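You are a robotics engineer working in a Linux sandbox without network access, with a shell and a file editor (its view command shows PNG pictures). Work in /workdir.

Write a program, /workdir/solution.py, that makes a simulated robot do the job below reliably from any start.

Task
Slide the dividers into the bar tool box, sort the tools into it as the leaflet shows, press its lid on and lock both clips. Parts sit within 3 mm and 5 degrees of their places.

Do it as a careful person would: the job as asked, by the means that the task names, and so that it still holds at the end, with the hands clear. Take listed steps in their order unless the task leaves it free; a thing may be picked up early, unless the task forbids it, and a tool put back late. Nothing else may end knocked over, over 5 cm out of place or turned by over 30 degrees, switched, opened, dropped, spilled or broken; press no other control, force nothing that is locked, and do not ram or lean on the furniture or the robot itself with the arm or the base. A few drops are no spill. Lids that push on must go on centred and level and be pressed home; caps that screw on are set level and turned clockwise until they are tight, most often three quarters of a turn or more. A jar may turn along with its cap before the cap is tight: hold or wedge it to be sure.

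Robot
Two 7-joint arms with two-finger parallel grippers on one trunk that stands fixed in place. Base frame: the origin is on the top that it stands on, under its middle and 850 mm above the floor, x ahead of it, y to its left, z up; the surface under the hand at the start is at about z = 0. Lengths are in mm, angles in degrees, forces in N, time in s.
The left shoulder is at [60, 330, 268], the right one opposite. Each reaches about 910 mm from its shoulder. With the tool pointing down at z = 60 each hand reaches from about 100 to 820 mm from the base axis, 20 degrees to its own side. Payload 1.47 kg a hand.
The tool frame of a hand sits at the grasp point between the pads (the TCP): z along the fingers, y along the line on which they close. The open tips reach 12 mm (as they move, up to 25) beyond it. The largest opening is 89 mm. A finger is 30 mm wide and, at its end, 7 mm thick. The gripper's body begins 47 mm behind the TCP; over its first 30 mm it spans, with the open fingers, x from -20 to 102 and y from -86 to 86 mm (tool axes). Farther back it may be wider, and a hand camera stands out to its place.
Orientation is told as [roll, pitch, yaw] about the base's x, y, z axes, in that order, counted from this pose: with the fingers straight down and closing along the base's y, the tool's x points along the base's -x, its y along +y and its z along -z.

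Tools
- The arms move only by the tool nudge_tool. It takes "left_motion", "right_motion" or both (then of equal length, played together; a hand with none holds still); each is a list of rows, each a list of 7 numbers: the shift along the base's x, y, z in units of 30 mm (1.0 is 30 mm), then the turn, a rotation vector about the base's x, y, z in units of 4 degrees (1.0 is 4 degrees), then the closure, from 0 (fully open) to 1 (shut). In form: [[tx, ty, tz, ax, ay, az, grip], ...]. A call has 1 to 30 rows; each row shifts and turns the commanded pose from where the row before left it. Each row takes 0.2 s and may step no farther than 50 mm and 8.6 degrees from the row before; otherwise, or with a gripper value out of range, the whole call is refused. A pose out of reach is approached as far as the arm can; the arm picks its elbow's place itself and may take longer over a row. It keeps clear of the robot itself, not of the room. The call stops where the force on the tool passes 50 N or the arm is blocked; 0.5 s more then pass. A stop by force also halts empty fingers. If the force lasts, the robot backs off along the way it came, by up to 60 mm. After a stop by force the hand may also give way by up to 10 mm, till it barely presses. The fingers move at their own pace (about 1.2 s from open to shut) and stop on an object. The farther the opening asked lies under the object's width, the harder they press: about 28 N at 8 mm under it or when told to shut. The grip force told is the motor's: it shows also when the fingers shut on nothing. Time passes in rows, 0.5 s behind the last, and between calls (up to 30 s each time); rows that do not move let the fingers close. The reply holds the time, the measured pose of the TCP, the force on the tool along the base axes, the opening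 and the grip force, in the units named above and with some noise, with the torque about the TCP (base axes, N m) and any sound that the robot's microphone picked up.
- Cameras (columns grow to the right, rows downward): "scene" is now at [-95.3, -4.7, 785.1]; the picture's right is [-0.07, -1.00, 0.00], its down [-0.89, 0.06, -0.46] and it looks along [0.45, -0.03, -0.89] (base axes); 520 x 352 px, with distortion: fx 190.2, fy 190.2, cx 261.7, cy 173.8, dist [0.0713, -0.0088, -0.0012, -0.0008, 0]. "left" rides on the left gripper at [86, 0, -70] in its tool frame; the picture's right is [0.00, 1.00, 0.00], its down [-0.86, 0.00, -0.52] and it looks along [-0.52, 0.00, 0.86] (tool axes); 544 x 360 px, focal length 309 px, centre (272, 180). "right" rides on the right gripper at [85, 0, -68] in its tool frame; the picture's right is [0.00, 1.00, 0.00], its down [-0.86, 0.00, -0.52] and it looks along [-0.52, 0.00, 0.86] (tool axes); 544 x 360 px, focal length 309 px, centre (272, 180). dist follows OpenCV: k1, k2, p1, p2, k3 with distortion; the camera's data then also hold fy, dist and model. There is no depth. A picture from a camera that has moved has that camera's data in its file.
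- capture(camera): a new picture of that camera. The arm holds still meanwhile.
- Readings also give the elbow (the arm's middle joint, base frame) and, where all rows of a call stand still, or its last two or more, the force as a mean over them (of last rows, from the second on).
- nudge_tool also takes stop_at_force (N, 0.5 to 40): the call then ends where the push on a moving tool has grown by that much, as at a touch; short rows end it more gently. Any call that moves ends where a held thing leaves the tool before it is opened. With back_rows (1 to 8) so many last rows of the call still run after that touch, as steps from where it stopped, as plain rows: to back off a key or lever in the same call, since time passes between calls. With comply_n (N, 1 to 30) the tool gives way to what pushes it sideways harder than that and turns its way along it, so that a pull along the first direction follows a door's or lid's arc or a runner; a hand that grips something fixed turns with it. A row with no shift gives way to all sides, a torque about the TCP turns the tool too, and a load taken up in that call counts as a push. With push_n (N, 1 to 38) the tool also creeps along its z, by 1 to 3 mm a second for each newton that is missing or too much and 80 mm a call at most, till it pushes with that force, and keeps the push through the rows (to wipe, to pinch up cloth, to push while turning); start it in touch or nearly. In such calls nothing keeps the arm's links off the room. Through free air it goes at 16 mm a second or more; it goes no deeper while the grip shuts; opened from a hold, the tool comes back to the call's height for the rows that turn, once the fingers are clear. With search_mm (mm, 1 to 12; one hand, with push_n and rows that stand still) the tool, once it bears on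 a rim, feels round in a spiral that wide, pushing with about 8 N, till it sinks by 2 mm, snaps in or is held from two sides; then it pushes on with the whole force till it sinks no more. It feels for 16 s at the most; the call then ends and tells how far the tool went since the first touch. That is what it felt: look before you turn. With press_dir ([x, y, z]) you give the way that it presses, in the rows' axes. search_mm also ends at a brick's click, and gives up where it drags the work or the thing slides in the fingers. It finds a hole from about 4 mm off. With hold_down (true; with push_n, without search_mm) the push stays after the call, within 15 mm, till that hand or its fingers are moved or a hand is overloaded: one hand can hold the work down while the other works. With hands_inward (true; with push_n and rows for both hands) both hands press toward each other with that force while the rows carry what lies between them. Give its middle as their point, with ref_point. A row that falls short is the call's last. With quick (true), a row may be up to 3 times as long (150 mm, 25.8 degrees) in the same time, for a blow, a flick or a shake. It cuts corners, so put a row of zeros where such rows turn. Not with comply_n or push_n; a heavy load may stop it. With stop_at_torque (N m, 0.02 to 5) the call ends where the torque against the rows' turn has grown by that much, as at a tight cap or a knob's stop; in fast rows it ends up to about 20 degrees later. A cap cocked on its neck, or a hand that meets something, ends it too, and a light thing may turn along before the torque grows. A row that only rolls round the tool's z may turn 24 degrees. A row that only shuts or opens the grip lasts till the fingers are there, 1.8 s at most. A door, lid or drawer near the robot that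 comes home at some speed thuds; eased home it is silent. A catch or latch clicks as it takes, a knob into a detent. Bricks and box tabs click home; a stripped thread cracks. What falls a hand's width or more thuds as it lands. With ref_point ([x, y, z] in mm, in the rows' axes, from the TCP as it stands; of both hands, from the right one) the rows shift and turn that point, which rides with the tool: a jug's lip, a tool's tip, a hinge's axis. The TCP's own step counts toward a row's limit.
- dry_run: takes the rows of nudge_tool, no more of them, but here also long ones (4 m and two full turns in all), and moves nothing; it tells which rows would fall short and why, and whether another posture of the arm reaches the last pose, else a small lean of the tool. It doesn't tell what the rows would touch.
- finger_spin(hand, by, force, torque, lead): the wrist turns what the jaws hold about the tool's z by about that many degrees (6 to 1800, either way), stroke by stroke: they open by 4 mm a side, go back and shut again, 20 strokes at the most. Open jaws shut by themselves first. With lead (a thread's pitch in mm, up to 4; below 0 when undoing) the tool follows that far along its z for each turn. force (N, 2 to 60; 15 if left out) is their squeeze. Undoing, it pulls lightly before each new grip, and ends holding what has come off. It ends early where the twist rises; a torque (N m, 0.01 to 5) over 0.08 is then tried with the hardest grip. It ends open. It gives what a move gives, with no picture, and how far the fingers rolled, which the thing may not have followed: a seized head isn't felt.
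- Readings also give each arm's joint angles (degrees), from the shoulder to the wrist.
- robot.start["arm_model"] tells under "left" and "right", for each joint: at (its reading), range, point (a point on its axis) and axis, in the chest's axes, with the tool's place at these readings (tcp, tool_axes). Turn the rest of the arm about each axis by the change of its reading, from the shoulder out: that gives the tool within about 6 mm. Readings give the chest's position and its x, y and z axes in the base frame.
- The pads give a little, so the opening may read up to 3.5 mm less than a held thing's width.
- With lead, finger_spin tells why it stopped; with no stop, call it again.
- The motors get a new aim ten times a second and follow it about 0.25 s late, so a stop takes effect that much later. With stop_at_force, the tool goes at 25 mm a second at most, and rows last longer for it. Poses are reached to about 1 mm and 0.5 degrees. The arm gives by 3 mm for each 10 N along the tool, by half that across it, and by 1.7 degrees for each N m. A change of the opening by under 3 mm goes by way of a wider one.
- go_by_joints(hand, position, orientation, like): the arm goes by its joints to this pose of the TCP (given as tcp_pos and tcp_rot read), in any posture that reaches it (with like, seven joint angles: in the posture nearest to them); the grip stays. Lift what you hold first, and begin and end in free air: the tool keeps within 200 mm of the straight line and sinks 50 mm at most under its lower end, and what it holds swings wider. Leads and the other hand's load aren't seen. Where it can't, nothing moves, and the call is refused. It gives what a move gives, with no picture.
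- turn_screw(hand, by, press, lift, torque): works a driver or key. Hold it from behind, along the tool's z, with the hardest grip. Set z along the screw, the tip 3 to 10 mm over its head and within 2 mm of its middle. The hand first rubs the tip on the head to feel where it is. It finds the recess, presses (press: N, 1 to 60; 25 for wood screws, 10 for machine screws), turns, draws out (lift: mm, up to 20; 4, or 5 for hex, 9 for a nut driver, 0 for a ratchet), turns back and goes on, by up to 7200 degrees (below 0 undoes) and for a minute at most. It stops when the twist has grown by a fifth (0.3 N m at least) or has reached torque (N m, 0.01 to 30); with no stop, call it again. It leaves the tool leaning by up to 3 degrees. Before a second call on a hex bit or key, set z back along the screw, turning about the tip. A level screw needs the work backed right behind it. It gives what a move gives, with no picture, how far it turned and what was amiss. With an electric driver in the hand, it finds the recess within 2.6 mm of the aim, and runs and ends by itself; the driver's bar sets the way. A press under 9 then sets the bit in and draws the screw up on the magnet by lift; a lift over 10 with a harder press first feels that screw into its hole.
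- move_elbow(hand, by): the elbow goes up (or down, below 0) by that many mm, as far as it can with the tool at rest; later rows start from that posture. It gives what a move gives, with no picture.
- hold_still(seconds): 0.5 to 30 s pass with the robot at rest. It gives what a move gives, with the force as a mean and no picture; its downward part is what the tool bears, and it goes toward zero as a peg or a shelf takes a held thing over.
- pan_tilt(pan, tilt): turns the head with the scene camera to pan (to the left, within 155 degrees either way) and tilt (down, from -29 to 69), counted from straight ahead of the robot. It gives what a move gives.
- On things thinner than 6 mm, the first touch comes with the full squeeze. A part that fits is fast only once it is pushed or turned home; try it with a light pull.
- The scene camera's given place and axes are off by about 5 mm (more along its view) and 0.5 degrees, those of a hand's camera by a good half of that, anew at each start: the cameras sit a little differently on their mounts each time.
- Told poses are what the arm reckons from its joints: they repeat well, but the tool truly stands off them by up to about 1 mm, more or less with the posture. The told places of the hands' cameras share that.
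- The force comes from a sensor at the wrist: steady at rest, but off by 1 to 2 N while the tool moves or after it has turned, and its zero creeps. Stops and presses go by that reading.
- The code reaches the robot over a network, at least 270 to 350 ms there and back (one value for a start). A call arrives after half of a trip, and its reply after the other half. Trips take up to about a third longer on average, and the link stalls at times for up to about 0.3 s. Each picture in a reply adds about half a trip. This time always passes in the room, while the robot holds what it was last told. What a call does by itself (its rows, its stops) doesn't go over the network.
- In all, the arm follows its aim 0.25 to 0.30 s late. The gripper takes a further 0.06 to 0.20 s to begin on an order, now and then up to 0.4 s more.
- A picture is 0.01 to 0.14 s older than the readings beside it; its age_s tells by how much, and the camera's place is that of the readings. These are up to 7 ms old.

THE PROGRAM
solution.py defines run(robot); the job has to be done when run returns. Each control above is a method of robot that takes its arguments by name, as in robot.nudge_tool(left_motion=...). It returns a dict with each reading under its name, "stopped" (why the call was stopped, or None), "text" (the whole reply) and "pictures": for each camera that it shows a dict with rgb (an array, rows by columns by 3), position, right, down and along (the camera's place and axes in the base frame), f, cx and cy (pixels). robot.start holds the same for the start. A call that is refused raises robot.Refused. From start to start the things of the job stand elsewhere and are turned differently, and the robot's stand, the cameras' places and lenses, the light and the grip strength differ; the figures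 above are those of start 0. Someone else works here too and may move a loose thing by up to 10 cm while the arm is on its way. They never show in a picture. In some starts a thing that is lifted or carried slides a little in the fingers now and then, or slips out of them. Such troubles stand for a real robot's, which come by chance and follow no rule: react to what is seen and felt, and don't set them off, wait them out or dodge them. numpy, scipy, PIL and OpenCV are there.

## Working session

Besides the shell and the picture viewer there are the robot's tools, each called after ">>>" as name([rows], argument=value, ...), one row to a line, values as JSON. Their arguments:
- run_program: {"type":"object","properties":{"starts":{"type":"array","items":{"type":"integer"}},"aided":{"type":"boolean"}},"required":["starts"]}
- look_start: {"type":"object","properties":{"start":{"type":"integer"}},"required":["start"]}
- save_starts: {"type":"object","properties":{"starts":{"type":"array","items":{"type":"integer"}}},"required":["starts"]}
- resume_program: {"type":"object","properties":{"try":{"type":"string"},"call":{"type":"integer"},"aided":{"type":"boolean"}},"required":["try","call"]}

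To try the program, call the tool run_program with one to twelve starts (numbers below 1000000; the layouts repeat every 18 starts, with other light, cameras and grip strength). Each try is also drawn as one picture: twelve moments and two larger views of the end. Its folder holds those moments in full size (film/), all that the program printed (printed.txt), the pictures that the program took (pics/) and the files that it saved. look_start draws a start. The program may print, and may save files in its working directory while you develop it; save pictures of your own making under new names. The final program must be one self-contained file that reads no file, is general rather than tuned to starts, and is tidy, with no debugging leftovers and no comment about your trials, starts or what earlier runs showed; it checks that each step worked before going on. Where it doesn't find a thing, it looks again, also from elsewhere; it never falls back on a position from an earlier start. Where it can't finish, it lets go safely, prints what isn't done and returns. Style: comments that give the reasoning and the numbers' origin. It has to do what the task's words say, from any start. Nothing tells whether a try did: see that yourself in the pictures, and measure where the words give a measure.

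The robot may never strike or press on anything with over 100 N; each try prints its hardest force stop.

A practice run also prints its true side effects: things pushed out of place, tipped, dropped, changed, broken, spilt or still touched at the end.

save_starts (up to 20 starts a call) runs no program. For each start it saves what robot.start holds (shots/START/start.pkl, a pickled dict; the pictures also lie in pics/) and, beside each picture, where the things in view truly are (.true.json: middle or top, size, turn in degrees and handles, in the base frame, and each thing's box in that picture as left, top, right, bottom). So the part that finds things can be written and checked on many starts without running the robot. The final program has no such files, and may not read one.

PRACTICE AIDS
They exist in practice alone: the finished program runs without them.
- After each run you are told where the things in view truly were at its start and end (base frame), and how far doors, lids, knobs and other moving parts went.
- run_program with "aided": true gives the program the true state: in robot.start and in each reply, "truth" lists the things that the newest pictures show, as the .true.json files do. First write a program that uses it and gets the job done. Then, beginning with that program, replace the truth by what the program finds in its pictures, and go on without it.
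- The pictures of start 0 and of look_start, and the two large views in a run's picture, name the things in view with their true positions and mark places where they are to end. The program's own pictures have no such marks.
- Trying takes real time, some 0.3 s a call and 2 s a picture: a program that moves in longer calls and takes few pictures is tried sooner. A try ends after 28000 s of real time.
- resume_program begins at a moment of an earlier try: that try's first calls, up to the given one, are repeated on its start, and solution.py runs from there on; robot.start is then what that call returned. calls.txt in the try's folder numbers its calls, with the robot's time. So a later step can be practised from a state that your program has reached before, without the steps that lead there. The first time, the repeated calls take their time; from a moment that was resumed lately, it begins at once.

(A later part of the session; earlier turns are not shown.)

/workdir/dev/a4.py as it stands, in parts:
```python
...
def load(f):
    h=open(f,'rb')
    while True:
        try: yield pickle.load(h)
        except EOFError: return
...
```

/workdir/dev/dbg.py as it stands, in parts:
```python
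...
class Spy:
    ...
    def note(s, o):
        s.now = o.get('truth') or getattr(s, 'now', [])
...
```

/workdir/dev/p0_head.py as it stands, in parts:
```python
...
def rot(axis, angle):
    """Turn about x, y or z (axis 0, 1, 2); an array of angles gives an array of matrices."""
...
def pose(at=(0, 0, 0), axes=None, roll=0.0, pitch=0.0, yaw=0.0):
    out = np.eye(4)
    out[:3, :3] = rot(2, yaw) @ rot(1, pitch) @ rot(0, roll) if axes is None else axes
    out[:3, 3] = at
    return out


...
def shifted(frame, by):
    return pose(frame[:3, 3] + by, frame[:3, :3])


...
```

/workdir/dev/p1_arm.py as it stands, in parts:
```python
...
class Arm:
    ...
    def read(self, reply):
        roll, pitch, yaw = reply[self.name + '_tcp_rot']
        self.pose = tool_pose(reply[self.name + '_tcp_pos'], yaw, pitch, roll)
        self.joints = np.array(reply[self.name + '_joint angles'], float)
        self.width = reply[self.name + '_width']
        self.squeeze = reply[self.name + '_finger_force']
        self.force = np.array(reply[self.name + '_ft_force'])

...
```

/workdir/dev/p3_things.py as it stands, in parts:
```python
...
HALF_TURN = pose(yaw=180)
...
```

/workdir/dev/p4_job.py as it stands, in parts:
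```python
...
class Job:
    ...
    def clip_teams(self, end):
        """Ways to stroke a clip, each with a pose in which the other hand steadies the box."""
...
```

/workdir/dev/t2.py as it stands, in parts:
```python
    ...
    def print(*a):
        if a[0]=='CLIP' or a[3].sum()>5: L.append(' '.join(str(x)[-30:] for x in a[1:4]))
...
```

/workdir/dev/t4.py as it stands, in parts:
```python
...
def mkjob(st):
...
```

```bash
cd /workdir/dev; ./sum.py 45 | cut -c1-700
```

```text
== 110 {stok}{lon#47[0,0,0]}{lef#74[0,-1,0]}
   right cross#96|!Trouble it was not where it had been seen|L9.3|I0.89[-0.2 0.  5.3] 0.0 t([0,0,0],0,0)|L10.0|I0.86[-0.6 0. 0 ] 0.5 t([0,0,0],0,-1)
{sho#168[2,0,0]}{cha#199[0,-1,0]}
   sticker roll#224|L5.6|I0.97[-7.4 0.9 0 ] 0.0 t([-6,1,0],0,0)|I0.94[ 2. 0 -0.] 0.0 t([3,0,0],0,0)|I0.97[ 0.1 -0.1 0 ] 0.0 t([2,0,0],0,0)
{cup#280[2,0,0]}{cup#305[0,-2,0]}
   cup 3#325|I1.00[-3.2 -0.7 0 ] 0.0 t([-3,-1,0],0,0)|I1.00[-1.2 -1.2 0 ] 0.0 t([-1,-1,0],0,0)|I1.00[-0.2 -0.2 0 ] 0.0 t([1,0,0],0,0)

   whisk#367|L11.5|I0.85[ 4.4 0. 0 ] 1.7 t([5,0,0],90,-2)|I0.88[ 0.4 -1. 0 ] 0.2 t([1,-1,0],90,0)

   white straws#400|I0.86[ 3.4 0. 0 ] 0.0 t([4,-2,0],0,-1)|I0.87[ 0.5 0. 0 ] 0.0 t([1,-1,0],0,-1)

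   black straws#440|I0.86[ 4.1 0. 0 ] 0.0 t([5,-1,0],0,0)|I0.87[ 0.6 0. 0 ] 0.0 t([1,0,0],0,-1)
{cha#478[0,-2,0]}
   sticker roll#480|I0.95[ 0.1 -0.1 0 ] 0.0 t([1,0,0],0,0)
{cup#482[1,0,0]}{whi#484[0,-1,0]}{whi#486[1,-1,0]}
   lid#488|L7.6|I0.78[ 0. 0. -0.] 0.0 t([0,0,0],0,0)

   left clip#516|CLIP True left 2.5 -1 [0. 0.]

   right clip#546|CLIP True right 3.1 1 [0. 0.]|VERDICT {} [-0.0, -0.0]|real 1956 cpu 99
== 111 {stok}{lon#46[0,1,0]}{lef#72[1,1,0]}
   right cross#94|L10.3|I0.91[ 1.4 0  6.3] 0.2 t([1,1,0],0,0)|L9.7|I0.90[ 1.2 0  0. ] 0.2 t([0,2,0],0,0)
{sho#125[2,0,0]}
   charger#150|I0.93[1.1 1.5 0. ] 1.2 t([1,0,0],0,0)|I0.92[0.6 0.9 0. ] 0.7 t([0,0,0],0,0)

   sticker roll#185|I0.96[-8.8 -1.7 0. ] 0.0 t([-8,-2,0],0,0)|I0.96[-2. -0.6 0. ] 0.0 t([-2,-1,0],0,0)|I0.98[-0.4 -0.3 0. ] 0.0 t([0,-1,0],0,0)
{cup#231[0,1,0]}
   cup 2#254|I1.00[ 3.1 0.3 0 ] 0.0 t([3,1,0],0,0)|I1.00[ 0.6 1.7 0 ] 0.0 t([-1,2,0],0,0)|I1.00[-1. 0 0.] 0.0 t([-1,0,0],0,0)
{cup#295[0,-1,0]}
   whisk#318|L10.0|I0.89[ 8. -0.5 0 ] 4.0 t([7,0,0],90,4)|I0.90[-0.1 0.8 0 ] 1.1 t([0,1,0],90,1)
{whi#357[1,-1,0]}{bla#382[2,0,0]}{cha#403[0,1,0]}
   sticker roll#405|I0.97[-0.3 -0.4 0 ] 0.0 t([0,0,0],0,0)
{cup#407[0,-1,0]}{whi#409[1,0,0]}{whi#411[-1,1,0]}
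   lid#413|!Lost it slipped out of the right hand|!Trouble it is not to be seen near its place|HUNT lid|NOTE exam 0.91 [ 342 -433  24] err [ 1 2 -2] 0/1|I0.88[ 0. 0. -0.] 0.0 t([0,0,0],0,0)

   left clip#453|CLIP True right 3.5 -1 [0. 0.]

   right clip#481|CLIP True right 3.9 -1 [ 0 -25.]|VERDICT {} [-0.0, -0.0]|real 1786 cpu 96
== 112 {stok}
   long#45|L8.0|I0.84[0. 1.2 4. ] 0.4 t([-1,0,0],0,-1)|L11.1|I0.87[0  0.4 1.1] 0.2 t([-1,0,0],0,0)
{lef#82[1,-1,0]}
   right cross#103|L15.9|I0.82[ 0.7 0. 11.9] 0.1 t([0,0,0],0,0)|L11.1|I0.83[0.6 0. 1.1] 0.3 t([-1,0,0],0,0)
{sho#135[2,0,0]}{cha#157[0,0,0]}{sti#177[1,0,0]}
   cup 1#210|I1.00[ 0.8 -1.8 0 ] 0.0 t([1,-2,0],0,0)|I1.00[0 -1.6 0 ] 0.0 t([0,-1,0],0,0)

   cup 2#245|I1.00[-1. -1.4 0 ] 0.0 t([-1,-1,0],0,0)|I1.00[ 0.7 -1.1 0 ] 0.0 t([1,-1,0],0,0)

   cup 3#276|I1.00[-1.8 -2.1 0 ] 0.0 t([-1,-2,0],0,0)|I1.00[ 1.5 -1.4 0 ] 0.0 t([1,-1,0],0,0)|I1.00[-1.5 -1. 0 ] 0.0 t([-1,-1,0],0,0)

   whisk#318|L12.6|I0.84[-3.  3.8 0 ] 1.1 t([-3,4,0],90,1)|I0.87[0 -0.4 0 ] 0.0 t([0,-1,0],90,0)

   white straws#355|I0.90[-3.2 0 0 ] 0.0 t([-4,1,0],0,0)|I0.90[-0.5 0 0 ] 0.0 t([-1,1,0],0,0)
{bla#391[-1,1,0]}{cha#412[-1,0,0]}
   sticker roll#414|I0.98[ 0. -0.4 0 ] 0.0 t([0,-1,0],0,0)

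   cup 3#416|I1.00[-2. -0.7 0 ] 0.0 t([-2,-1,0],0,0)|I1.00[ 0.4 0. 0 ] 0.0 t([0,0,0],0,0)
{whi#429[-1,1,0]}{whi#431[0,-1,0]}
   lid#433|L8.4|I0.92[ 0. 0. -0.] 0.0 t([0,0,0],0,0)

   left clip#455|CLIP True right 2.6 1 [0. 0.]

   right clip#486|CLIP True left 2.6 -1 [0. 0.]|VERDICT {} [-0.0, -0.0]|real 1819 cpu 80
== 113 {stok}{lon#46[1,0,0]}{lef#71[-1,0,0]}{rig#92[-1,0,0]}{sho#113[-1,-1,0]}{cha#134[-1,1,0]}{sti#154[0,0,0]}
   cup 1#189|I1.00[-2.1 -2. 0 ] 0.0 t([-2,-2,0],0,0)|I1.00[-0.3 0.2 0 ] 0.0 t([-1,0,0],0,0)
{cup#223[-1,0,0]}
   cup 3#247|I1.00[ 0.2 -2.6 0 ] 0.0 t([0,-3,0],0,0)|I1.00[-0.6 -1.8 0 ] 0.0 t([0,-2,0],0,0)|I1.00[ 0.6 0.5 0 ] 0.0 t([-1,1,0],0,0)

   whisk#294|L10.9|I0.89[-7.  0.1 0 ] 0.0 t([-7,0,0],90,1)|!Trouble the fingers did not get down to it|I0.92[-7.  1.3 0 ] 0.1 t([-7,0,0],90,1)|I0.91[-1.3 0.5 0 ] 0.2 t([-1,-1,0],90,1)
{whi#343[1,0,0]}{bla#364[-1,1,0]}{cha#385[0,1,0]}
   sticker roll#387|I0.92[ 0.2 0.3 0 ] 0.0 t([0,0,0],0,0)
{cup#389[0,1,0]}{whi#391[2,0,0]}
   whisk#393|I0.88[-1.6 0.8 0 ] 0.1 t([-1,-1,0],90,0)|I0.91[ 0.2 -0.2 0 ] 0.2 t([0,-2,0],90,0)

   lid#406|L10.9|L8.0|I0.83[ 0. 0. -0.] 0.0 t([0,0,0],0,0)

   right clip#434|CLIP True right 2.5 1 [0. 0.]

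   left clip#464|CLIP True left 2.6 -1 [0. 0.]|VERDICT {} [-0.0, -0.0]|real 1771 cpu 81
== 114 {stok}{lon#45[1,0,0]}
   left cross#71|L9.7|I0.89[-0.7 0.  5.7] 0.5 t([0,0,0],0,0)|L10.0|I0.88[ 1.2 0 0 ] 0.6 t([1,0,0],0,0)
{rig#103[-1,2,0]}{sho#124[0,0,0]}{cha#149[0,0,0]}
   sticker roll#170|I0.92[-7.6 -1.2 0 ] 0.0 t([-7,-2,0],0,0)|I0.92[-1.7 -0.2 0 ] 0.0 t([-1,0,0],0,0)|I0.88[-0.6 -0.2 0 ] 0.0 t([0,-1,0],0,0)

   cup 1#216|I0.96[ 2.4 1.3 0 ] 0.0 t([3,1,0],0,0)|I0.95[ 1.  0.8 0 ] 0.0 t([1,0,0],0,0)

   cup 2#250|I0.96[ 1.8 1.4 0 ] 0.0 t([2,1,0],0,0)|I0.96[-0.5 0.6 0 ] 0.0 t([0,0,0],0,0)
{cup#280[0,0,0]}
   whisk#300|L15.4|I0.87[-4.2 3.9 0 ] 0.9 t([-4,4,0],90,-1)|I0.88[ 1.2 0.8 0 ] 0.1 t([1,0,0],90,0)
{whi#333[-1,-1,0]}{bla#354[1,1,0]}{cha#379[0,0,0]}
   sticker roll#381|I0.89[-0.8 -0.3 0 ] 0.0 t([0,-1,0],0,0)
{cup#383[0,0,0]}{whi#385[-2,0,0]}{whi#387[1,0,0]}
   lid#389|L8.3|I0.92[ 0. 0. -0.] 0.0 t([0,0,0],0,0)

   left clip#415|CLIP True right 2.3 -1 [0. 0.]

   right clip#449|CLIP True right 4.3 -1 [0. 0.]|VERDICT {} [-0.0, -0.0]|real 1627 cpu 70
== 115 {stok}{lon#45[0,0,0]}{lef#71[0,0,0]}{rig#93[0,1,0]}{sho#114[0,0,0]}{cha#139[1,1,0]}{sti#162[0,1,0]}{cup#196[-1,1,0]}{cup#215[0,1,0]}{cup#236[-1,-1,0]}
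   whisk#260|L10.5|I0.89[-5. -0.3 0 ] 2.7 t([-6,0,0],90,3)|I0.90[ 3.6 1. 0 ] 0.0 t([2,1,0],90,0)|I0.90[-1.4 -0.6 0 ] 0.6 t([-3,0,0],90,0)
{whi#309[-1,1,0]}{bla#334[-1,1,0]}{cha#359[0,1,0]}
   sticker roll#361|I0.98[-0.4 0.5 0 ] 0.0 t([-1,1,0],0,0)

   cup 3#363|I1.00[-1.3 -1.3 0. ] 0.0 t([-2,0,0],0,0)|I1.00[-0.5 0.1 0. ] 0.0 t([-2,1,0],0,0)
{whi#376[-1,1,0]}
   whisk#378|I0.90[-1.7 -0.7 0. ] 0.4 t([-3,0,0],90,0)|I0.90[-1.6 -0.3 0. ] 0.6 t([-3,0,0],90,0)

   lid#391|L8.3|I0.90[ 0. 0. -0.] 0.0 t([0,0,0],0,0)

   left clip#417|CLIP True left 3.4 1 [0 12.]

   right clip#443|CLIP True left 8.4 -1 [0. 0.]|VERDICT {} [-0.0, -0.0]|real 1697 cpu 83
== 116 {stok}{lon#48[1,0,0]}{lef#75[-1,0,0]}{rig#96[0,-1,0]}{sho#117[0,0,0]}{cha#145[1,-1,0]}
   sticker roll#167|!Trouble it was not where it had been seen|RELAY|I0.98[-8.4 -1.6 0. ] 0.0 t([-8,-1,0],0,0)|I0.97[-1.7 -0.3 0 ] 0.0 t([-1,0,0],0,0)
{cup#237[-1,-1,0]}{cup#265[-1,-1,0]}
   cup 3#289|I1.00[ 2.3 -0.9 0 ] 0.0 t([2,-1,0],0,0)|I1.00[ 0.5 -0.9 0 ] 0.0 t([-1,-1,0],0,0)

   whisk#329|L11.0|I0.86[-3.3 1.8 0 ] 0.2 t([-4,1,0],90,0)|I0.87[-1.3 0.5 0 ] 0.3 t([-2,0,0],90,0)
{whi#366[1,0,0]}
   black straws#394|I0.86[ 3.1 0. 0 ] 0.0 t([3,1,0],0,0)|I0.86[ 1.9 0. 0 ] 0.0 t([2,2,0],0,1)|I0.87[-0.5 0. 0 ] 0.0 t([-1,1,0],0,0)
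{cha#464[0,-1,0]}
   sticker roll#466|I0.97[-0.6 -0.3 0 ] 0.0 t([-1,0,0],0,0)
{cup#468[0,-1,0]}{whi#470[1,0,0]}{whi#472[-2,1,0]}
   lid#474|L8.4|I0.89[ 0. 0. -0.] 0.0 t([0,0,0],0,0)

   left clip#503|CLIP True right 2.5 1 [0. 0.]

   right clip#532|CLIP True right 3.8 -1 [0. 0.]|!NoWay the right arm finds no clear way to [162. 83. 15|CLIP True right 4.1 -1 [0. 0.]|!NoWay the right arm finds no clear way to [163. 83. 15|CLIP True right 4.7 -1 [ 0. -12.]|VERDICT {} [-0.0, -0.0]|real 2009 cpu 106
== 117 {stok}{lon#44[1,0,0]}{lef#71[-1,0,0]}{rig#92[0,1,0]}{sho#117[1,1,0]}{cha#138[0,-1,0]}
   sticker roll#163|RELAY x2|I0.91[-5.1 -1.5 0. ] 0.0 t([-5,-2,0],0,0)|I0.86[ 1.9 -0.2 0. ] 0.0 t([1,-1,0],0,0)

   cup 1#214|I1.00[-0.1 2.2 0. ] 0.0 t([-1,2,0],0,0)|I1.00[-0.9 1.4 0. ] 0.0 t([0,2,0],0,0)

   cup 2#249|I0.99[0.1 1.9 0. ] 0.0 t([1,2,0],0,0)|I0.99[0.6 1.1 0. ] 0.0 t([1,2,0],0,0)

   cup 3#288|!Trouble it was not where it had been seen|I1.00[0 -0.3 0. ] 0.0 t([0,0,0],0,0)

   whisk#323|L10.7|I0.87[-4.9 -1.4 0 ] 2.2 t([-7,-2,0],90,-2)|I0.85[ 4.3 -0.2 0 ] 0.0 t([4,-1,0],90,0)|I0.86[ 1.6 -0.6 0. ] 0.3 t([1,-1,0],90,1)
{whi#367[0,0,0]}{bla#393[1,1,0]}{cha#414[0,0,0]}
   sticker roll#416|I0.98[ 1.1 -0.5 0. ] 0.0 t([2,-1,0],0,0)
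{cup#418[1,0,0]}{whi#420[0,1,0]}
   whisk#422|I0.89[ 1.9 -1.  0. ] 0.2 t([2,-1,0],90,0)|I0.88[ 1.6 -0.3 0. ] 0.2 t([1,-1,0],90,-1)

   lid#435|L8.3|I0.91[0. 0. 0.] 0.0 t([0,0,0],0,0)

   left clip#457|CLIP True left 2.2 -1 [0. 0.]

   right clip#484|CLIP True left 3.1 1 [0. 0.]|VERDICT {} [-0.0, -0.0]|real 1793 cpu 81
== 122 
   stock|REF x12|!NoWay the right arm finds no clear way to [ 202. -163.
{lon#59[0,1,0]}{lef#85[1,1,0]}
   right cross#106|REF x12|!NoWay the left arm finds no clear way to [230. 280. 16|I0.91[-0.2 0  0. ] 0.2 t([0,0,0],0,0)

   short#146|REF x12|!NoWay the left arm finds no clear way to [209. 240. 17|I0.91[0 -0.5 0.1] 0.0 t([0,-1,0],0,0)
{cha#185[0,0,0]}{sti#204[-1,-1,0]}{cup#239[-1,-1,0]}{cup#262[0,0,0]}{cup#281[1,1,0]}
   whisk#302|REF x2|L11.4|I0.90[-6.8 0.5 0 ] 0.5 t([-7,0,0],90,1)|I0.91[ 0.4 1. 0 ] 0.2 t([0,1,0],90,0)
{whi#349[1,-2,0]}{bla#374[0,-1,0]}{cha#399[0,0,0]}
   sticker roll#401|I0.98[-1.1 -0.5 0 ] 0.0 t([-1,-1,0],0,0)
{cup#403[1,1,0]}{whi#405[1,-1,0]}{whi#407[0,1,0]}
   lid#409|L10.6|L10.2|L7.7|I0.92[ 0. 0. -0.] 0.0 t([0,0,0],0,0)

   left clip#451|CLIP True right 3.7 -1 [0. 0.]

   right clip#478|NOTE slid [95.5 0.  0. ] [93.8 -0.8 0. ] {'cup': [1, 0], 'whi': [-7, 1]}|CLIP True left 3.0 -1 [0. 0.]|NOTE slid [-93.8  0.8 0 ] [2.2 0.6 0. ] {'cup': [1, 0], 'whi': [-8, 1]}|VERDICT {'whisk': ([-8, 1, 0], 90, 0)} [-0.0, -0.0]|real 2063 cpu 107
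== 124 
   stock|REF x12|!NoWay the left arm finds no clear way to [ 143. -119. 
{lon#58[-1,0,0]}{lef#85[1,0,0]}{rig#107[0,0,0]}{sho#128[1,0,0]}{cha#153[2,1,0]}
   sticker roll#176|REF x6|I0.91[-5.5 0.5 0 ] 0.0 t([-5,0,0],0,0)|I0.92[-0.1 0.3 0 ] 0.0 t([1,0,0],0,0)
{cup#213[0,1,0]}{cup#234[1,1,0]}{cup#253[0,-1,0]}
   whisk#278|L10.7|I0.86[-4.5 1.5 0 ] 3.8 t([-5,1,0],90,3)|I0.86[-1.6 1.2 0 ] 0.2 t([-2,1,0],90,0)|I0.87[ 1.9 -0.4 0 ] 0.0 t([2,-1,0],90,0)

   white straws#326|I0.86[-3.1 0. 0 ] 0.0 t([-3,0,0],0,0)|I0.86[ 0.2 0. 0 ] 0.0 t([0,0,0],0,0)
{bla#361[-1,1,0]}{cha#382[0,0,0]}
   sticker roll#384|I0.95[-0.4 0.2 0 ] 0.0 t([1,0,0],0,0)
{cup#386[0,-1,0]}{whi#388[0,0,0]}
   whisk#390|I0.86[ 2.2 -0.5 0 ] 0.8 t([2,-1,0],90,0)|I0.86[-0.3 0.6 0 ] 0.6 t([0,0,0],90,0)

   lid#403|L8.0|I0.81[ 0. 0. -0.] 0.0 t([0,0,0],0,0)

   right clip#425|CLIP True left 2.9 1 [0. 0.]

   left clip#453|L10.7|NOTE slid [70.3 0.  0. ] [59.7 -0.4 0. ] {'cup': [1, -1], 'whi': [5, 0]}|CLIP True left 5.2 -1 [0. 0.]|NOTE slid [-59.7  0.4 0 ] [-0.1 -0.5 0. ] {'cup': [0, -1], 'whi': [6, -1]}|VERDICT {'whisk': ([6, -1, 0], 90, 0)} [-0.0, -0.0]|real 1989 cpu 100
== 127 {stok}{lon#45[0,1,0]}{lef#71[0,0,0]}{rig#92[0,-1,0]}{sho#113[1,0,0]}{cha#134[-1,1,0]}{sti#159[1,1,0]}
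   cup 1#198|L18.7|I0.92[ 2.2 1.2 0 ] 0.0 t([3,0,0],0,0)|I0.92[ 0.  1.6 0 ] 0.0 t([1,1,0],0,0)
{cup#229[2,0,0]}{cup#248[1,0,0]}
   whisk#268|L11.0|I0.88[-7.6 0.5 0 ] 0.6 t([-8,0,0],90,-1)|I0.88[ 0.5 -0.3 0 ] 0.8 t([1,0,0],90,0)
{whi#303[-1,-2,0]}
   black straws#324|I0.89[-2.9 0. 0 ] 0.0 t([-3,-1,0],0,-1)|I0.89[-0.1 0. 0 ] 0.0 t([0,0,0],0,-1)
{cha#359[-1,-1,0]}
   sticker roll#361|I0.94[ 0.7 0.7 0 ] 0.0 t([1,1,0],0,0)
{cup#363[1,0,0]}{whi#365[1,0,0]}{whi#367[1,-1,0]}
   lid#369|L8.2|I0.85[ 0. 0. -0.] 0.0 t([0,0,0],0,-1)

   right clip#391|CLIP True left 2.6 1 [0. 0.]

   left clip#419|L23.2|NOTE slid [32. 32. 0.] [15.6 15.6 0. ] {'cup': [1, 0], 'whi': [4, 0]}|NOTE slid [32. 32. 0.] [47.1 47.7 0. ] {'cup': [1, 0], 'whi': [7, 0]}|CLIP True left 3.6 -1 [0. 0.]|L14.7|NOTE slid [-47.1 -47.7 0 ] [10.5 10.2 0. ] {'cup': [0, 0], 'whi': [4, -1]}|VERDICT {'whisk': ([4, -1, 0], 90, 0)} [-0.0, -0.0]|real 1894 cpu 94
== 140 
   stock|REF x13|!NoWay the right arm finds no clear way to [ 206. -161.
{lon#59[0,0,0]}
   left cross#85|L9.6|I0.90[ 0.3 0  5.6] 0.3 t([0,-1,0],0,0)|L9.5|I0.90[ 0.2 0  0. ] 0.1 t([0,0,0],0,0)
{rig#116[-1,0,0]}{sho#137[-1,0,0]}{cha#158[-2,0,0]}
   sticker roll#177|!Lost it slipped out of the right hand|HUNT sticker roll|NOTE exam 0.98 [194 154 26] err [-1 1 0] 0/0|NOTE exam 0.99 [198 152 26] err [ 3 -1 0] 0/0|L15.1|!Trouble it was not where it had been seen|NOTE exam 0.97 [196 150 26] err [ 1 -4 0] 0/0|I0.97[-8.4 -0.9 0 ] 0.0 t([-9,-1,0],0,0)|I0.96[-2.  0.5 0 ] 0.0 t([-2,1,0],0,0)
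{cup#247[-1,-1,0]}
   cup 2#270|I0.99[ 0.8 -1.9 0. ] 0.0 t([1,-1,0],0,0)|I0.99[-0.1 -1. 0 ] 0.0 t([0,0,0],0,0)

   cup 3#304|!Lost it slipped out of the left hand|HUNT cup 3|NOTE exam 0.97 [182 26 24] err [0 1 0] 0/0|I1.00[ 0. -0.9 0 ] 0.0 t([0,0,0],0,0)

   whisk#338|REF x4|L10.7|I0.90[-5.3 -0.6 0 ] 0.7 t([-5,-1,0],90,0)|I0.88[ 0.2 -0.7 0 ] 0.4 t([0,0,0],90,0)

   white straws#386|REF x12|!NoWay the right arm finds no clear way to [ 155. -207.|L7.7|I0.90[-2.9 0. 0 ] 0.0 t([-3,1,0],0,0)|I0.89[-1.5 0. 0 ] 0.0 t([-1,1,0],0,0)
{bla#449[-1,0,0]}{cha#474[-1,0,0]}{sti#476[1,0,0]}{cup#489[0,0,0]}{whi#491[-1,1,0]}{whi#493[0,0,0]}
   lid#495|L8.1|I0.85[ 0. 0. -0.] 0.0 t([0,0,0],0,0)

   left clip#522|CLIP True right 3.7 -1 [0. 0.]

   right clip#548|NOTE slid [95.5 0.  0. ] [93.7 0.  0. ] {'cup': [-1, -1], 'whi': [-3, 0]}|CLIP True left 3.0 -1 [0. 0.]|NOTE slid [-93.7 0  0 ] [1.1 0.3 0. ] {'cup': [0, -1], 'whi': [-3, -1]}|VERDICT {'whisk': ([-3, -1, 0], 90, 0)} [-0.0, -0.0]|real 2305 cpu 120
```

```bash
cd /workdir/dev; cat > w1.py <<'E'
import pickle,sys,numpy as np,re
def shots(d):
    f=open(d+'/shots.pks','rb')
    while 1:
        try: yield pickle.load(f)
        except EOFError: return
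for d in sys.argv[1:]:
    c0=int(re.findall(r'STEP whisk call (\d+)',open(d+'/log.txt').read())[-1]); o=[]
    for s in shots(d):
        if s['call']<c0 or not s['truth']: continue
        T={t['name']:t for t in s['truth']}; b=T.get('bar tool box'); w=T.get('cased whisk')
        if b and w:
            a=np.radians(b['yaw']); dd=np.subtract(w['centre'],b['centre']); o.append(f"{s['call']}:{dd[0]*np.cos(a)+dd[1]*np.sin(a)-81:.0f}")
    print(d[-12:],*o)
E
python3 w1.py ../runs/045_start{122,124,127,140}; for s in 122 127; do grep -n "STEP \(right\|left\) clip" ../runs/045_start$s/log.txt; done; ./lg 45 122 478 492 190; ./lg 45 122 522 540 190;  ./lg 45 127 422 436 190
```

```text
045_start122 407:-0 409:-0 413:-0 415:-0 419:-0 426:-0 433:-0 441:-1 449:-1 451:-1 478:-0 480:-0 492:-7 523:-8 528:-8 539:-8 543:-8
045_start124 390:2 392:2 403:-0 405:-0 409:-0 415:-0 423:-1 425:-1 453:-1 455:-1 468:5 499:4 501:4 511:6 514:6
045_start127 367:1 369:1 371:1 375:1 381:1 389:1 391:1 419:2 421:2 432:4 434:4 446:7 480:6 482:6 495:5 498:5
045_start140 493:-0 495:-0 499:-0 501:-0 505:-0 512:-0 520:-0 522:-0 548:-0 550:-0 563:-3 595:-2 600:-2 611:-3 615:-3
646:STEP left clip call 451 cpu 83
676:STEP right clip call 478 cpu 91
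535:STEP right clip call 391 cpu 60
566:STEP left clip call 419 cpu 63
SPOT box True 0.86 0.14 [ 201. -122. 0.] err [ -1.8 -0.3 -43. ] -0.7
STEP right clip call 478 cpu 91
#479 go_by l [198.9,-84.5,215] [0.3,31.1,92.6] F[0.1,-0.4,0.6] w=88.8/0.1 q[60,-22,11,151,34,23,-45]
SPOT box True 0.83 [ 201. -122. 0.] err [ -2.1 -0.4 -43. ] -0.6
#481 l d=[0,0,0] [199,-84.4,215.2] [0.3,31.1,92.6] F[0.2,-0.3,0.7] w=39.7/0.1
#482 go_by l [201.2,-122.6,188.7] [-0.1,0.1,-177.7] F[0.1,0.1,0.6] w=39.7/0.1 q[52,3,20,120,-2,57,76]
#483 l {f3} d=[-0.2,0.2,-64.3] [200.9,-122.3,124.8] [0,0.1,-177.7] F[-0.1,0.1,0.1] w=39.7/0.1
#484 l d=[0,0,0] [200.6,-122.4,125.1] [0.1,-0.1,-177.5] F[0.5,0.3,0.3] w=14/27.7
#485 l {f6} d=[89.9,0,-0.7] [207.7,-122.6,125.1] [0,-0.1,-177.5] F[1.4,0.3,0.9] w=14/28 FORCE
#486 l {f6} d=[88.8,0.2,-0.7] [290.2,-122.3,125.2] [0,-0.1,-177.5] F[1.7,-0.4,-0.2] w=14/28.1 FORCE
#487 l {f6} d=[6.3,-0.1,-0.8] [294.8,-123.2,125.3] [0,-0.1,-177.5] F[-1.8,-1,1.7] w=14/28.2
#488 l d=[0,0,0] [295.9,-122.9,124.1] [0,-0.1,-177.5] F[0.1,0.1,-0.2] w=40.5/0.1
#489 l d=[0,0,50.6] [295.8,-122.3,175] [0.1,-0.1,-177.5] F[0,-0.1,-0.3] w=40.5/0.1
#490 l d=[0,0,0] [295.9,-122.5,174.8] [0,-0.1,-177.5] F[-0.1,0,-0.3] w=88.8/0
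#491 go_by l [292,-85.3,215.3] [-0.2,31,92.5] F[-0.1,-0.7,-0.1] w=88.8/0 q[55,-12,3,142,35,27,-58]
SPOT box True 0.83 [ 296. -123. 0.] err [ -1.4 0.3 -43. ] -0.6
NOTE slid [95.5 0. 0. ] [93.8 -0.8 0. ] {'cup': [1, 0], 'whi': [-7, 1]}
CLIP True left 3 -1 [0. 0.]
#522 go_by r [295.3,-86,214.8] [-0.1,31,92.3] F[1.6,1.6,0.7] w=88.8/0 q[38,-4,20,124,-16,86,150]
SPOT box True 0.92 [ 299. -120. 0.] err [ -0.5 2.5 -43. ] -0.6
#524 l d=[0,0,0] [230.6,533.3,409.1] [0,-0.1,-130.1] F[0.2,0.8,0.4] w=88.8/0
#525 go_by r [230.1,-533.5,409] [-0.1,0.1,129.9] F[0.5,0.1,0.2] w=88.8/0 q[-49,-38,-1,120,0,98,0]
#526 go_by l [455.5,248.3,398.4] [10,17.3,155.2] F[0.3,0.6,0.3] w=88.8/0.2 q[3,-24,0,117,16,75,-26]
#527 go_by l [296,-82.9,215.9] [0,31,92.8] F[0.2,0.5,0.2] w=88.8/0.1 q[57,-12,0,142,35,27,-58]
SPOT box True 0.84 0.13 [ 298. -123. 0.] err [ -1. 0.4 -43. ] -0.7
#529 l d=[0,0,0] [296.8,-82.7,215.7] [0.1,31,92.5] F[0.2,0.1,0.2] w=40/0.1
#530 go_by l [298.8,-122.2,189.5] [-0.1,0.1,-177.4] F[0.5,0.9,0.3] w=40/0.1 q[55,10,8,111,-2,59,66]
#531 l {f3} d=[-0.9,-0.4,-65.1] [296.8,-122.2,123.4] [-0.1,0.1,-178] F[0,0,-0.1] w=40/0.2
#532 l d=[0,0,0] [296.6,-122.5,123.8] [0.1,-0.1,-177.9] F[-0.2,-0.7,0.1] w=14/27.6
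#533 l {f6} d=[-89.5,0.7,0.5] [245.4,-122.6,123.8] [0,-0.1,-178.1] F[-2.2,0,0] w=14/27.9 FORCE
#534 l {f6} d=[-41.3,0.8,0.6] [206.3,-121.2,123.8] [0,0,-177.5] F[1.8,0.7,0.3] w=14/27.6
#535 l d=[0,0,0] [206.1,-121.2,123.8] [0,0,-177.5] F[0.1,0,-0.2] w=40/0.1
#536 l d=[0,0,50.6] [205.7,-121.2,174.4] [0.1,0,-177.5] F[-0.1,0.2,-0.1] w=40/0.2
#537 l d=[0,0,0] [205.8,-121.3,174.1] [0,0,-177.5] F[0,0.1,-0.2] w=88.8/0.1
#538 go_by l [204,-82.9,216] [-0.2,30.9,92.5] F[0.1,-0.7,-0.5] w=88.8/0 q[58,-22,12,151,34,24,-45]
SPOT box True 0.81 [ 207. -121. 0.] err [ -1.7 0.2 -43. ] -0.6
NOTE slid [-93.8 0.8 -0. ] [2.2 0.6 0. ] {'cup': [1, 0], 'whi': [-8, 1]}
#540 go_by l [430.3,214.1,311.2] [7.8,16.7,155.3] F[0.2,-0.4,-0.3] w=88.8/0.1 q[4,-30,6,135,17,61,-23]
#422 r d=[0,0,0] [241.5,-59.7,213.8] [-0.1,31.1,85.3] F[0.1,-0.6,-0.3] w=39.9/0
#423 go_by r [238.4,-98.3,189.2] [-0.1,-0.1,175.3] F[0.2,-0.1,0.2] w=39.9/0 q[48,-34,4,154,3,60,55]
#424 r {f3} d=[0,-0.4,-64.8] [238.2,-98.6,124.4] [0,-0.1,175.3] F[0,-0.1,0.2] w=39.9/0
#425 r d=[0,0,0] [238.3,-98.6,124.5] [0,0,175.3] F[0.2,0.3,0.5] w=14/28
#426 r {f6} d=[32.1,31.9,-0.1] [252.8,-83.7,124.3] [0,-0.1,175.3] F[1,0.2,-0.2] w=14/28 FORCE
#427 r {f6} d=[17.6,17,0.1] [254,-83.1,124.5] [0,-0.1,175.3] F[1.4,1.1,0.1] w=14/27.5 FORCE
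left 23.2
#428 r d=[0,0,0] [254,-83.1,124.5] [0,-0.1,175.3] F[0.2,0,0] w=39.9/0.1
#429 r d=[0,0,50.5] [253.9,-83.4,174.8] [-0.1,0,175.3] F[0,0.2,-0.1] w=39.9/0
#430 r d=[0,0,0] [254,-83.4,174.5] [0,-0.1,175.2] F[-0.1,0.2,-0.2] w=88.5/0.1
#431 go_by r [257.3,-44.4,213.7] [-0.2,31,85.3] F[0.2,-0.8,-0.4] w=88.9/0 q[57,1,6,118,-11,90,161]
SPOT box True 0.80 0.15 [254. -84. 0.] err [ -2.3 -0.7 -43. ] 0.4
NOTE slid [32. 32. 0.] [15.6 15.6 0. ] {'cup': [1, 0], 'whi': [4, 0]}
#433 go_by r [257.8,-45.8,213.5] [-0.2,31,84.9] F[0,-0.5,-0.5] w=88.5/0 q[57,1,6,118,-11,90,161]
SPOT box True 0.82 [254. -84. 0.] err [ -2. -0.8 -43. ] 0.4
#435 r d=[0,0,0] [257.6,-45.8,213.6] [-0.2,31,84.9] F[0.1,-0.6,-0.4] w=40.2/0.1
#436 go_by r [254.2,-84.4,188.9] [-0.2,0,175.2] F[0.1,0,0.2] w=40.2/0.1 q[48,-29,3,151,2,58,55]
```

```bash
cd /workdir/dev; grep "stop_at_force': 8" -B2 -A1 ../runs/044_start86/log.txt | cut -c1-190 | head -20
```

```text
   #7 nudge r {'stop_at_force': 3} d=[0.0,-0.3,-64.7] t=1166.5 [227.8,-91.6,124.5] [0.2,0.0,162.0] F[-0.1,0.1,-0.1] T[-0.03,-0.02,-0.01] w=40.0/0.1
   #8 nudge r  d=[0.0,0.0,0.0] t=1168.2 [227.7,-92.1,124.3] [-0.1,-0.3,162.0] F[-0.4,-0.8,0.0] T[-0.04,-0.06,0.03] w=14.0/27.8
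   #9 nudge r {'stop_at_force': 8} d=[70.0,30.2,0.1] t=1174.3 [297.9,-60.6,124.3] [0.0,0.3,162.0] F[-1.6,-0.2,0.2] T[-0.03,0.01,0.06] w=14.0/28.0
   #10 nudge r  d=[0.0,0.0,0.0] t=1176.0 [297.9,-60.5,124.3] [0.0,0.3,161.9] F[-0.1,0.1,-0.1] T[-0.01,-0.02,0.0] w=40.0/0.0
--
   #19 nudge r {'stop_at_force': 3} d=[-0.0,0.1,-64.5] t=1193.9 [299.0,-60.1,124.9] [0.0,-0.1,161.7] F[-0.2,-0.1,0.1] T[0.01,-0.03,-0.01] w=40.4/0.0
   #20 nudge r  d=[0.0,0.0,0.0] t=1195.8 [299.0,-60.3,124.9] [0.0,-0.1,161.8] F[-0.8,-0.6,0.2] T[0.06,0.11,0.18] w=14.0/28.0
   #21 nudge r {'stop_at_force': 8} d=[-71.3,-31.6,-0.5] t=1202.0 [228.9,-91.3,124.8] [-0.1,0.1,162.2] F[1.6,-0.5,0.4] T[-0.02,0.04,-0.14] w=14.0/28.0
   #22 nudge r  d=[0.0,0.0,0.0] t=1203.7 [228.7,-90.4,124.9] [-0.1,0.0,162.1] F[0.1,0.1,-0.2] T[-0.02,0.01,-0.01] w=40.4/0.1
--
   #31 nudge r {'stop_at_force': 3} d=[0.2,0.3,-65.2] t=1221.2 [228.5,-89.8,124.0] [0.0,0.0,161.9] F[-0.4,0.2,0.0] T[-0.02,-0.05,0.0] w=39.6/0.0
   #32 nudge r  d=[0.0,0.0,0.0] t=1223.2 [228.2,-90.3,123.8] [0.0,0.0,161.9] F[-0.9,-0.9,0.1] T[-0.07,0.06,-0.01] w=14.0/27.7
   #33 nudge r {'stop_at_force': 8} d=[40.9,16.7,0.3] t=1228.7 [259.5,-76.5,123.5] [0.0,0.0,161.9] F[1.3,0.6,0.2] T[-0.03,0.11,0.11] w=14.0/28.0 stopped in row 23 (right hand): FORCE
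   #34 nudge r {'stop_at_force': 8} d=[38.2,14.6,0.9] t=1235.2 [297.4,-63.1,123.9] [0.1,0.0,162.3] F[-1.5,-0.1,0.0] T[0.07,0.06,0.09] w=14.0/28.2
   #35 nudge r  d=[0.0,0.0,0.0] t=1236.7 [297.5,-63.1,123.9] [0.1,0.0,162.3] F[-0.1,-0.1,0.0] T[0.01,0.0,0.0] w=40.0/0.1
--
   #44 nudge r {'stop_at_force': 3} d=[0.1,-0.2,-64.6] t=1254.5 [297.9,-62.4,124.4] [0.0,0.0,162.2] F[0.0,0.1,0.2] T[-0.02,0.01,0.01] w=40.0/0.0
   #45 nudge r  d=[0.0,0.0,0.0] t=1256.4 [297.8,-62.6,124.4] [0.0,0.0,162.2] F[0.0,-1.1,-0.1] T[-0.01,0.02,-0.01] w=14.0/28.0
   #46 nudge r {'stop_at_force': 8} d=[-41.2,-17.2,-0.0] t=1263.3 [256.9,-80.4,124.3] [0.0,0.0,162.2] F[1.7,-0.3,0.1] T[0.05,0.1,-0.06] w=14.0/28.2
   #47 nudge r {'stop_at_force': 8} d=[-28.9,-12.1,-0.0] t=1268.4 [226.8,-92.9,124.6] [0.0,0.0,162.2] F[1.5,0.5,0.4] T[0.03,0.19,0.15] w=14.0/27.9
```

```bash
cd /workdir/dev; cat > t13.py <<'E'
from t4 import *
st=int(sys.argv[1]); job=mkjob(st)
for a in job.arms: a.width=89
for th in job.things: th.packed=True; job.note(th,job.box.pose@th.place)
H=job.box.pose
def c(F):
    E=min(F,F@HALF_TURN,key=lambda e:e[0,0]); T=job.clip_teams(E)
    return '   -      ' if not T else '%4.1f%s%s%+3d '%(T[0].cost,T[0].arm.name[0],'+-'[T[0].side<0],round(np.degrees(np.arcsin(-T[0].path[0][:3,2]@E[:3,1]))))
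A_=range(-30,76,15); print(st,'     ',*['%9d '%a for a in A_])
for yaw in map(int,sys.argv[2:]):
    print('%4d'%yaw,*[c(shifted(H,rot(2,a)@(40,0,0))@pose(yaw=yaw)) for a in A_],flush=True)
E
python3 t13.py 14 -26 -20 -14 14 20 26 > /tmp/a.txt & (python3 t13.py 16 -26 -14 0 14 26;  python3 t13.py 1 -26 -14 0 14 26) > /tmp/b.txt; wait; cat /tmp/a.txt /tmp/b.txt
```

```text
14             -30        -15          0         15         30         45         60         75 
 -26  6.0l--12   5.8l--12   5.8r- +0   6.1r--12   8.3r--25  12.1l+ +0  22.7r++12     -      
 -20 25.6r+-12  14.5r+-12  13.9r+-12  14.5r+-12  34.4r+ +0  20.2l+ +0  17.8l+ +0  16.8l+ +0 
 -14  9.7l- +0  13.2l-+12  19.4r+-12  14.5r+-12  14.6r+-12  15.5r+-12  29.7r+ +0  33.6r+ +0 
  14 14.2r--12  12.6r--12  13.6r--12  14.5r--12  19.9l- +0  29.3r- +0  23.6l-+12  24.3l-+12 
  20 31.1r--12  33.3r--12  21.8r--12  13.5r--12  15.1r--12  17.3r--12  23.1l- +0  46.3r-+12 
  26 16.4r--25  17.4r--25  31.3r--12  18.1r--12  14.9r--12  15.4r--12  17.0r--12  28.4r- +0 
16             -30        -15          0         15         30         45         60         75 
 -26  3.7l- +0   3.4l- +0   3.2r- +0   3.2r- +0   3.5r- +0   4.0r- +0   4.9r- +0   5.1r--12 
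 -14  5.0l- +0   4.4l- +0   4.2l- +0   4.6l- +0   5.3l- +0   6.6r--25  10.5l++12  10.7l++12 
   0  7.8l-+12   7.9l-+12  12.7r+-12  12.5r+-12  12.9r+-12  13.5r+-12  16.8l+ +0  17.1l+ +0 
  14  9.1l- +0   7.9l- +0   9.9l-+12  10.1l-+12  16.3l+-12  14.2l+-12  13.5r+-12  13.9r+-12 
  26 10.1l- +0   8.7l- +0   8.1l- +0   6.7l- +0   8.4l- +0  11.3l-+12  13.9l+-12  14.1l+-12 
1             -30        -15          0         15         30         45         60         75 
 -26  2.5l- +0   2.5l- +0   2.5l- +0   2.7l- +0   2.8r- +0   2.6r- +0   2.6r- +0   3.3r- +0 
 -14  3.1r- +0   2.8r- +0   2.7l- +0   3.5r--12   3.1l- +0   3.5r- +0   4.3r- +0   5.2r- +0 
   0  5.1r--12   4.7r--12   4.9r- +0   4.4r- +0   4.0l- +0   4.5l- +0  11.7r+-12  18.7l+ +0 
  14  6.6r--12   5.4l- +0   4.9l- +0   5.2l- +0   6.6l-+12   8.2l-+12  13.4r+-12  13.9r+-12 
  26 11.0r--25   8.3l--12   6.3l- +0   6.2l- +0   6.1l- +0   8.7l-+12  43.4r+-12  41.7r+-12 
```

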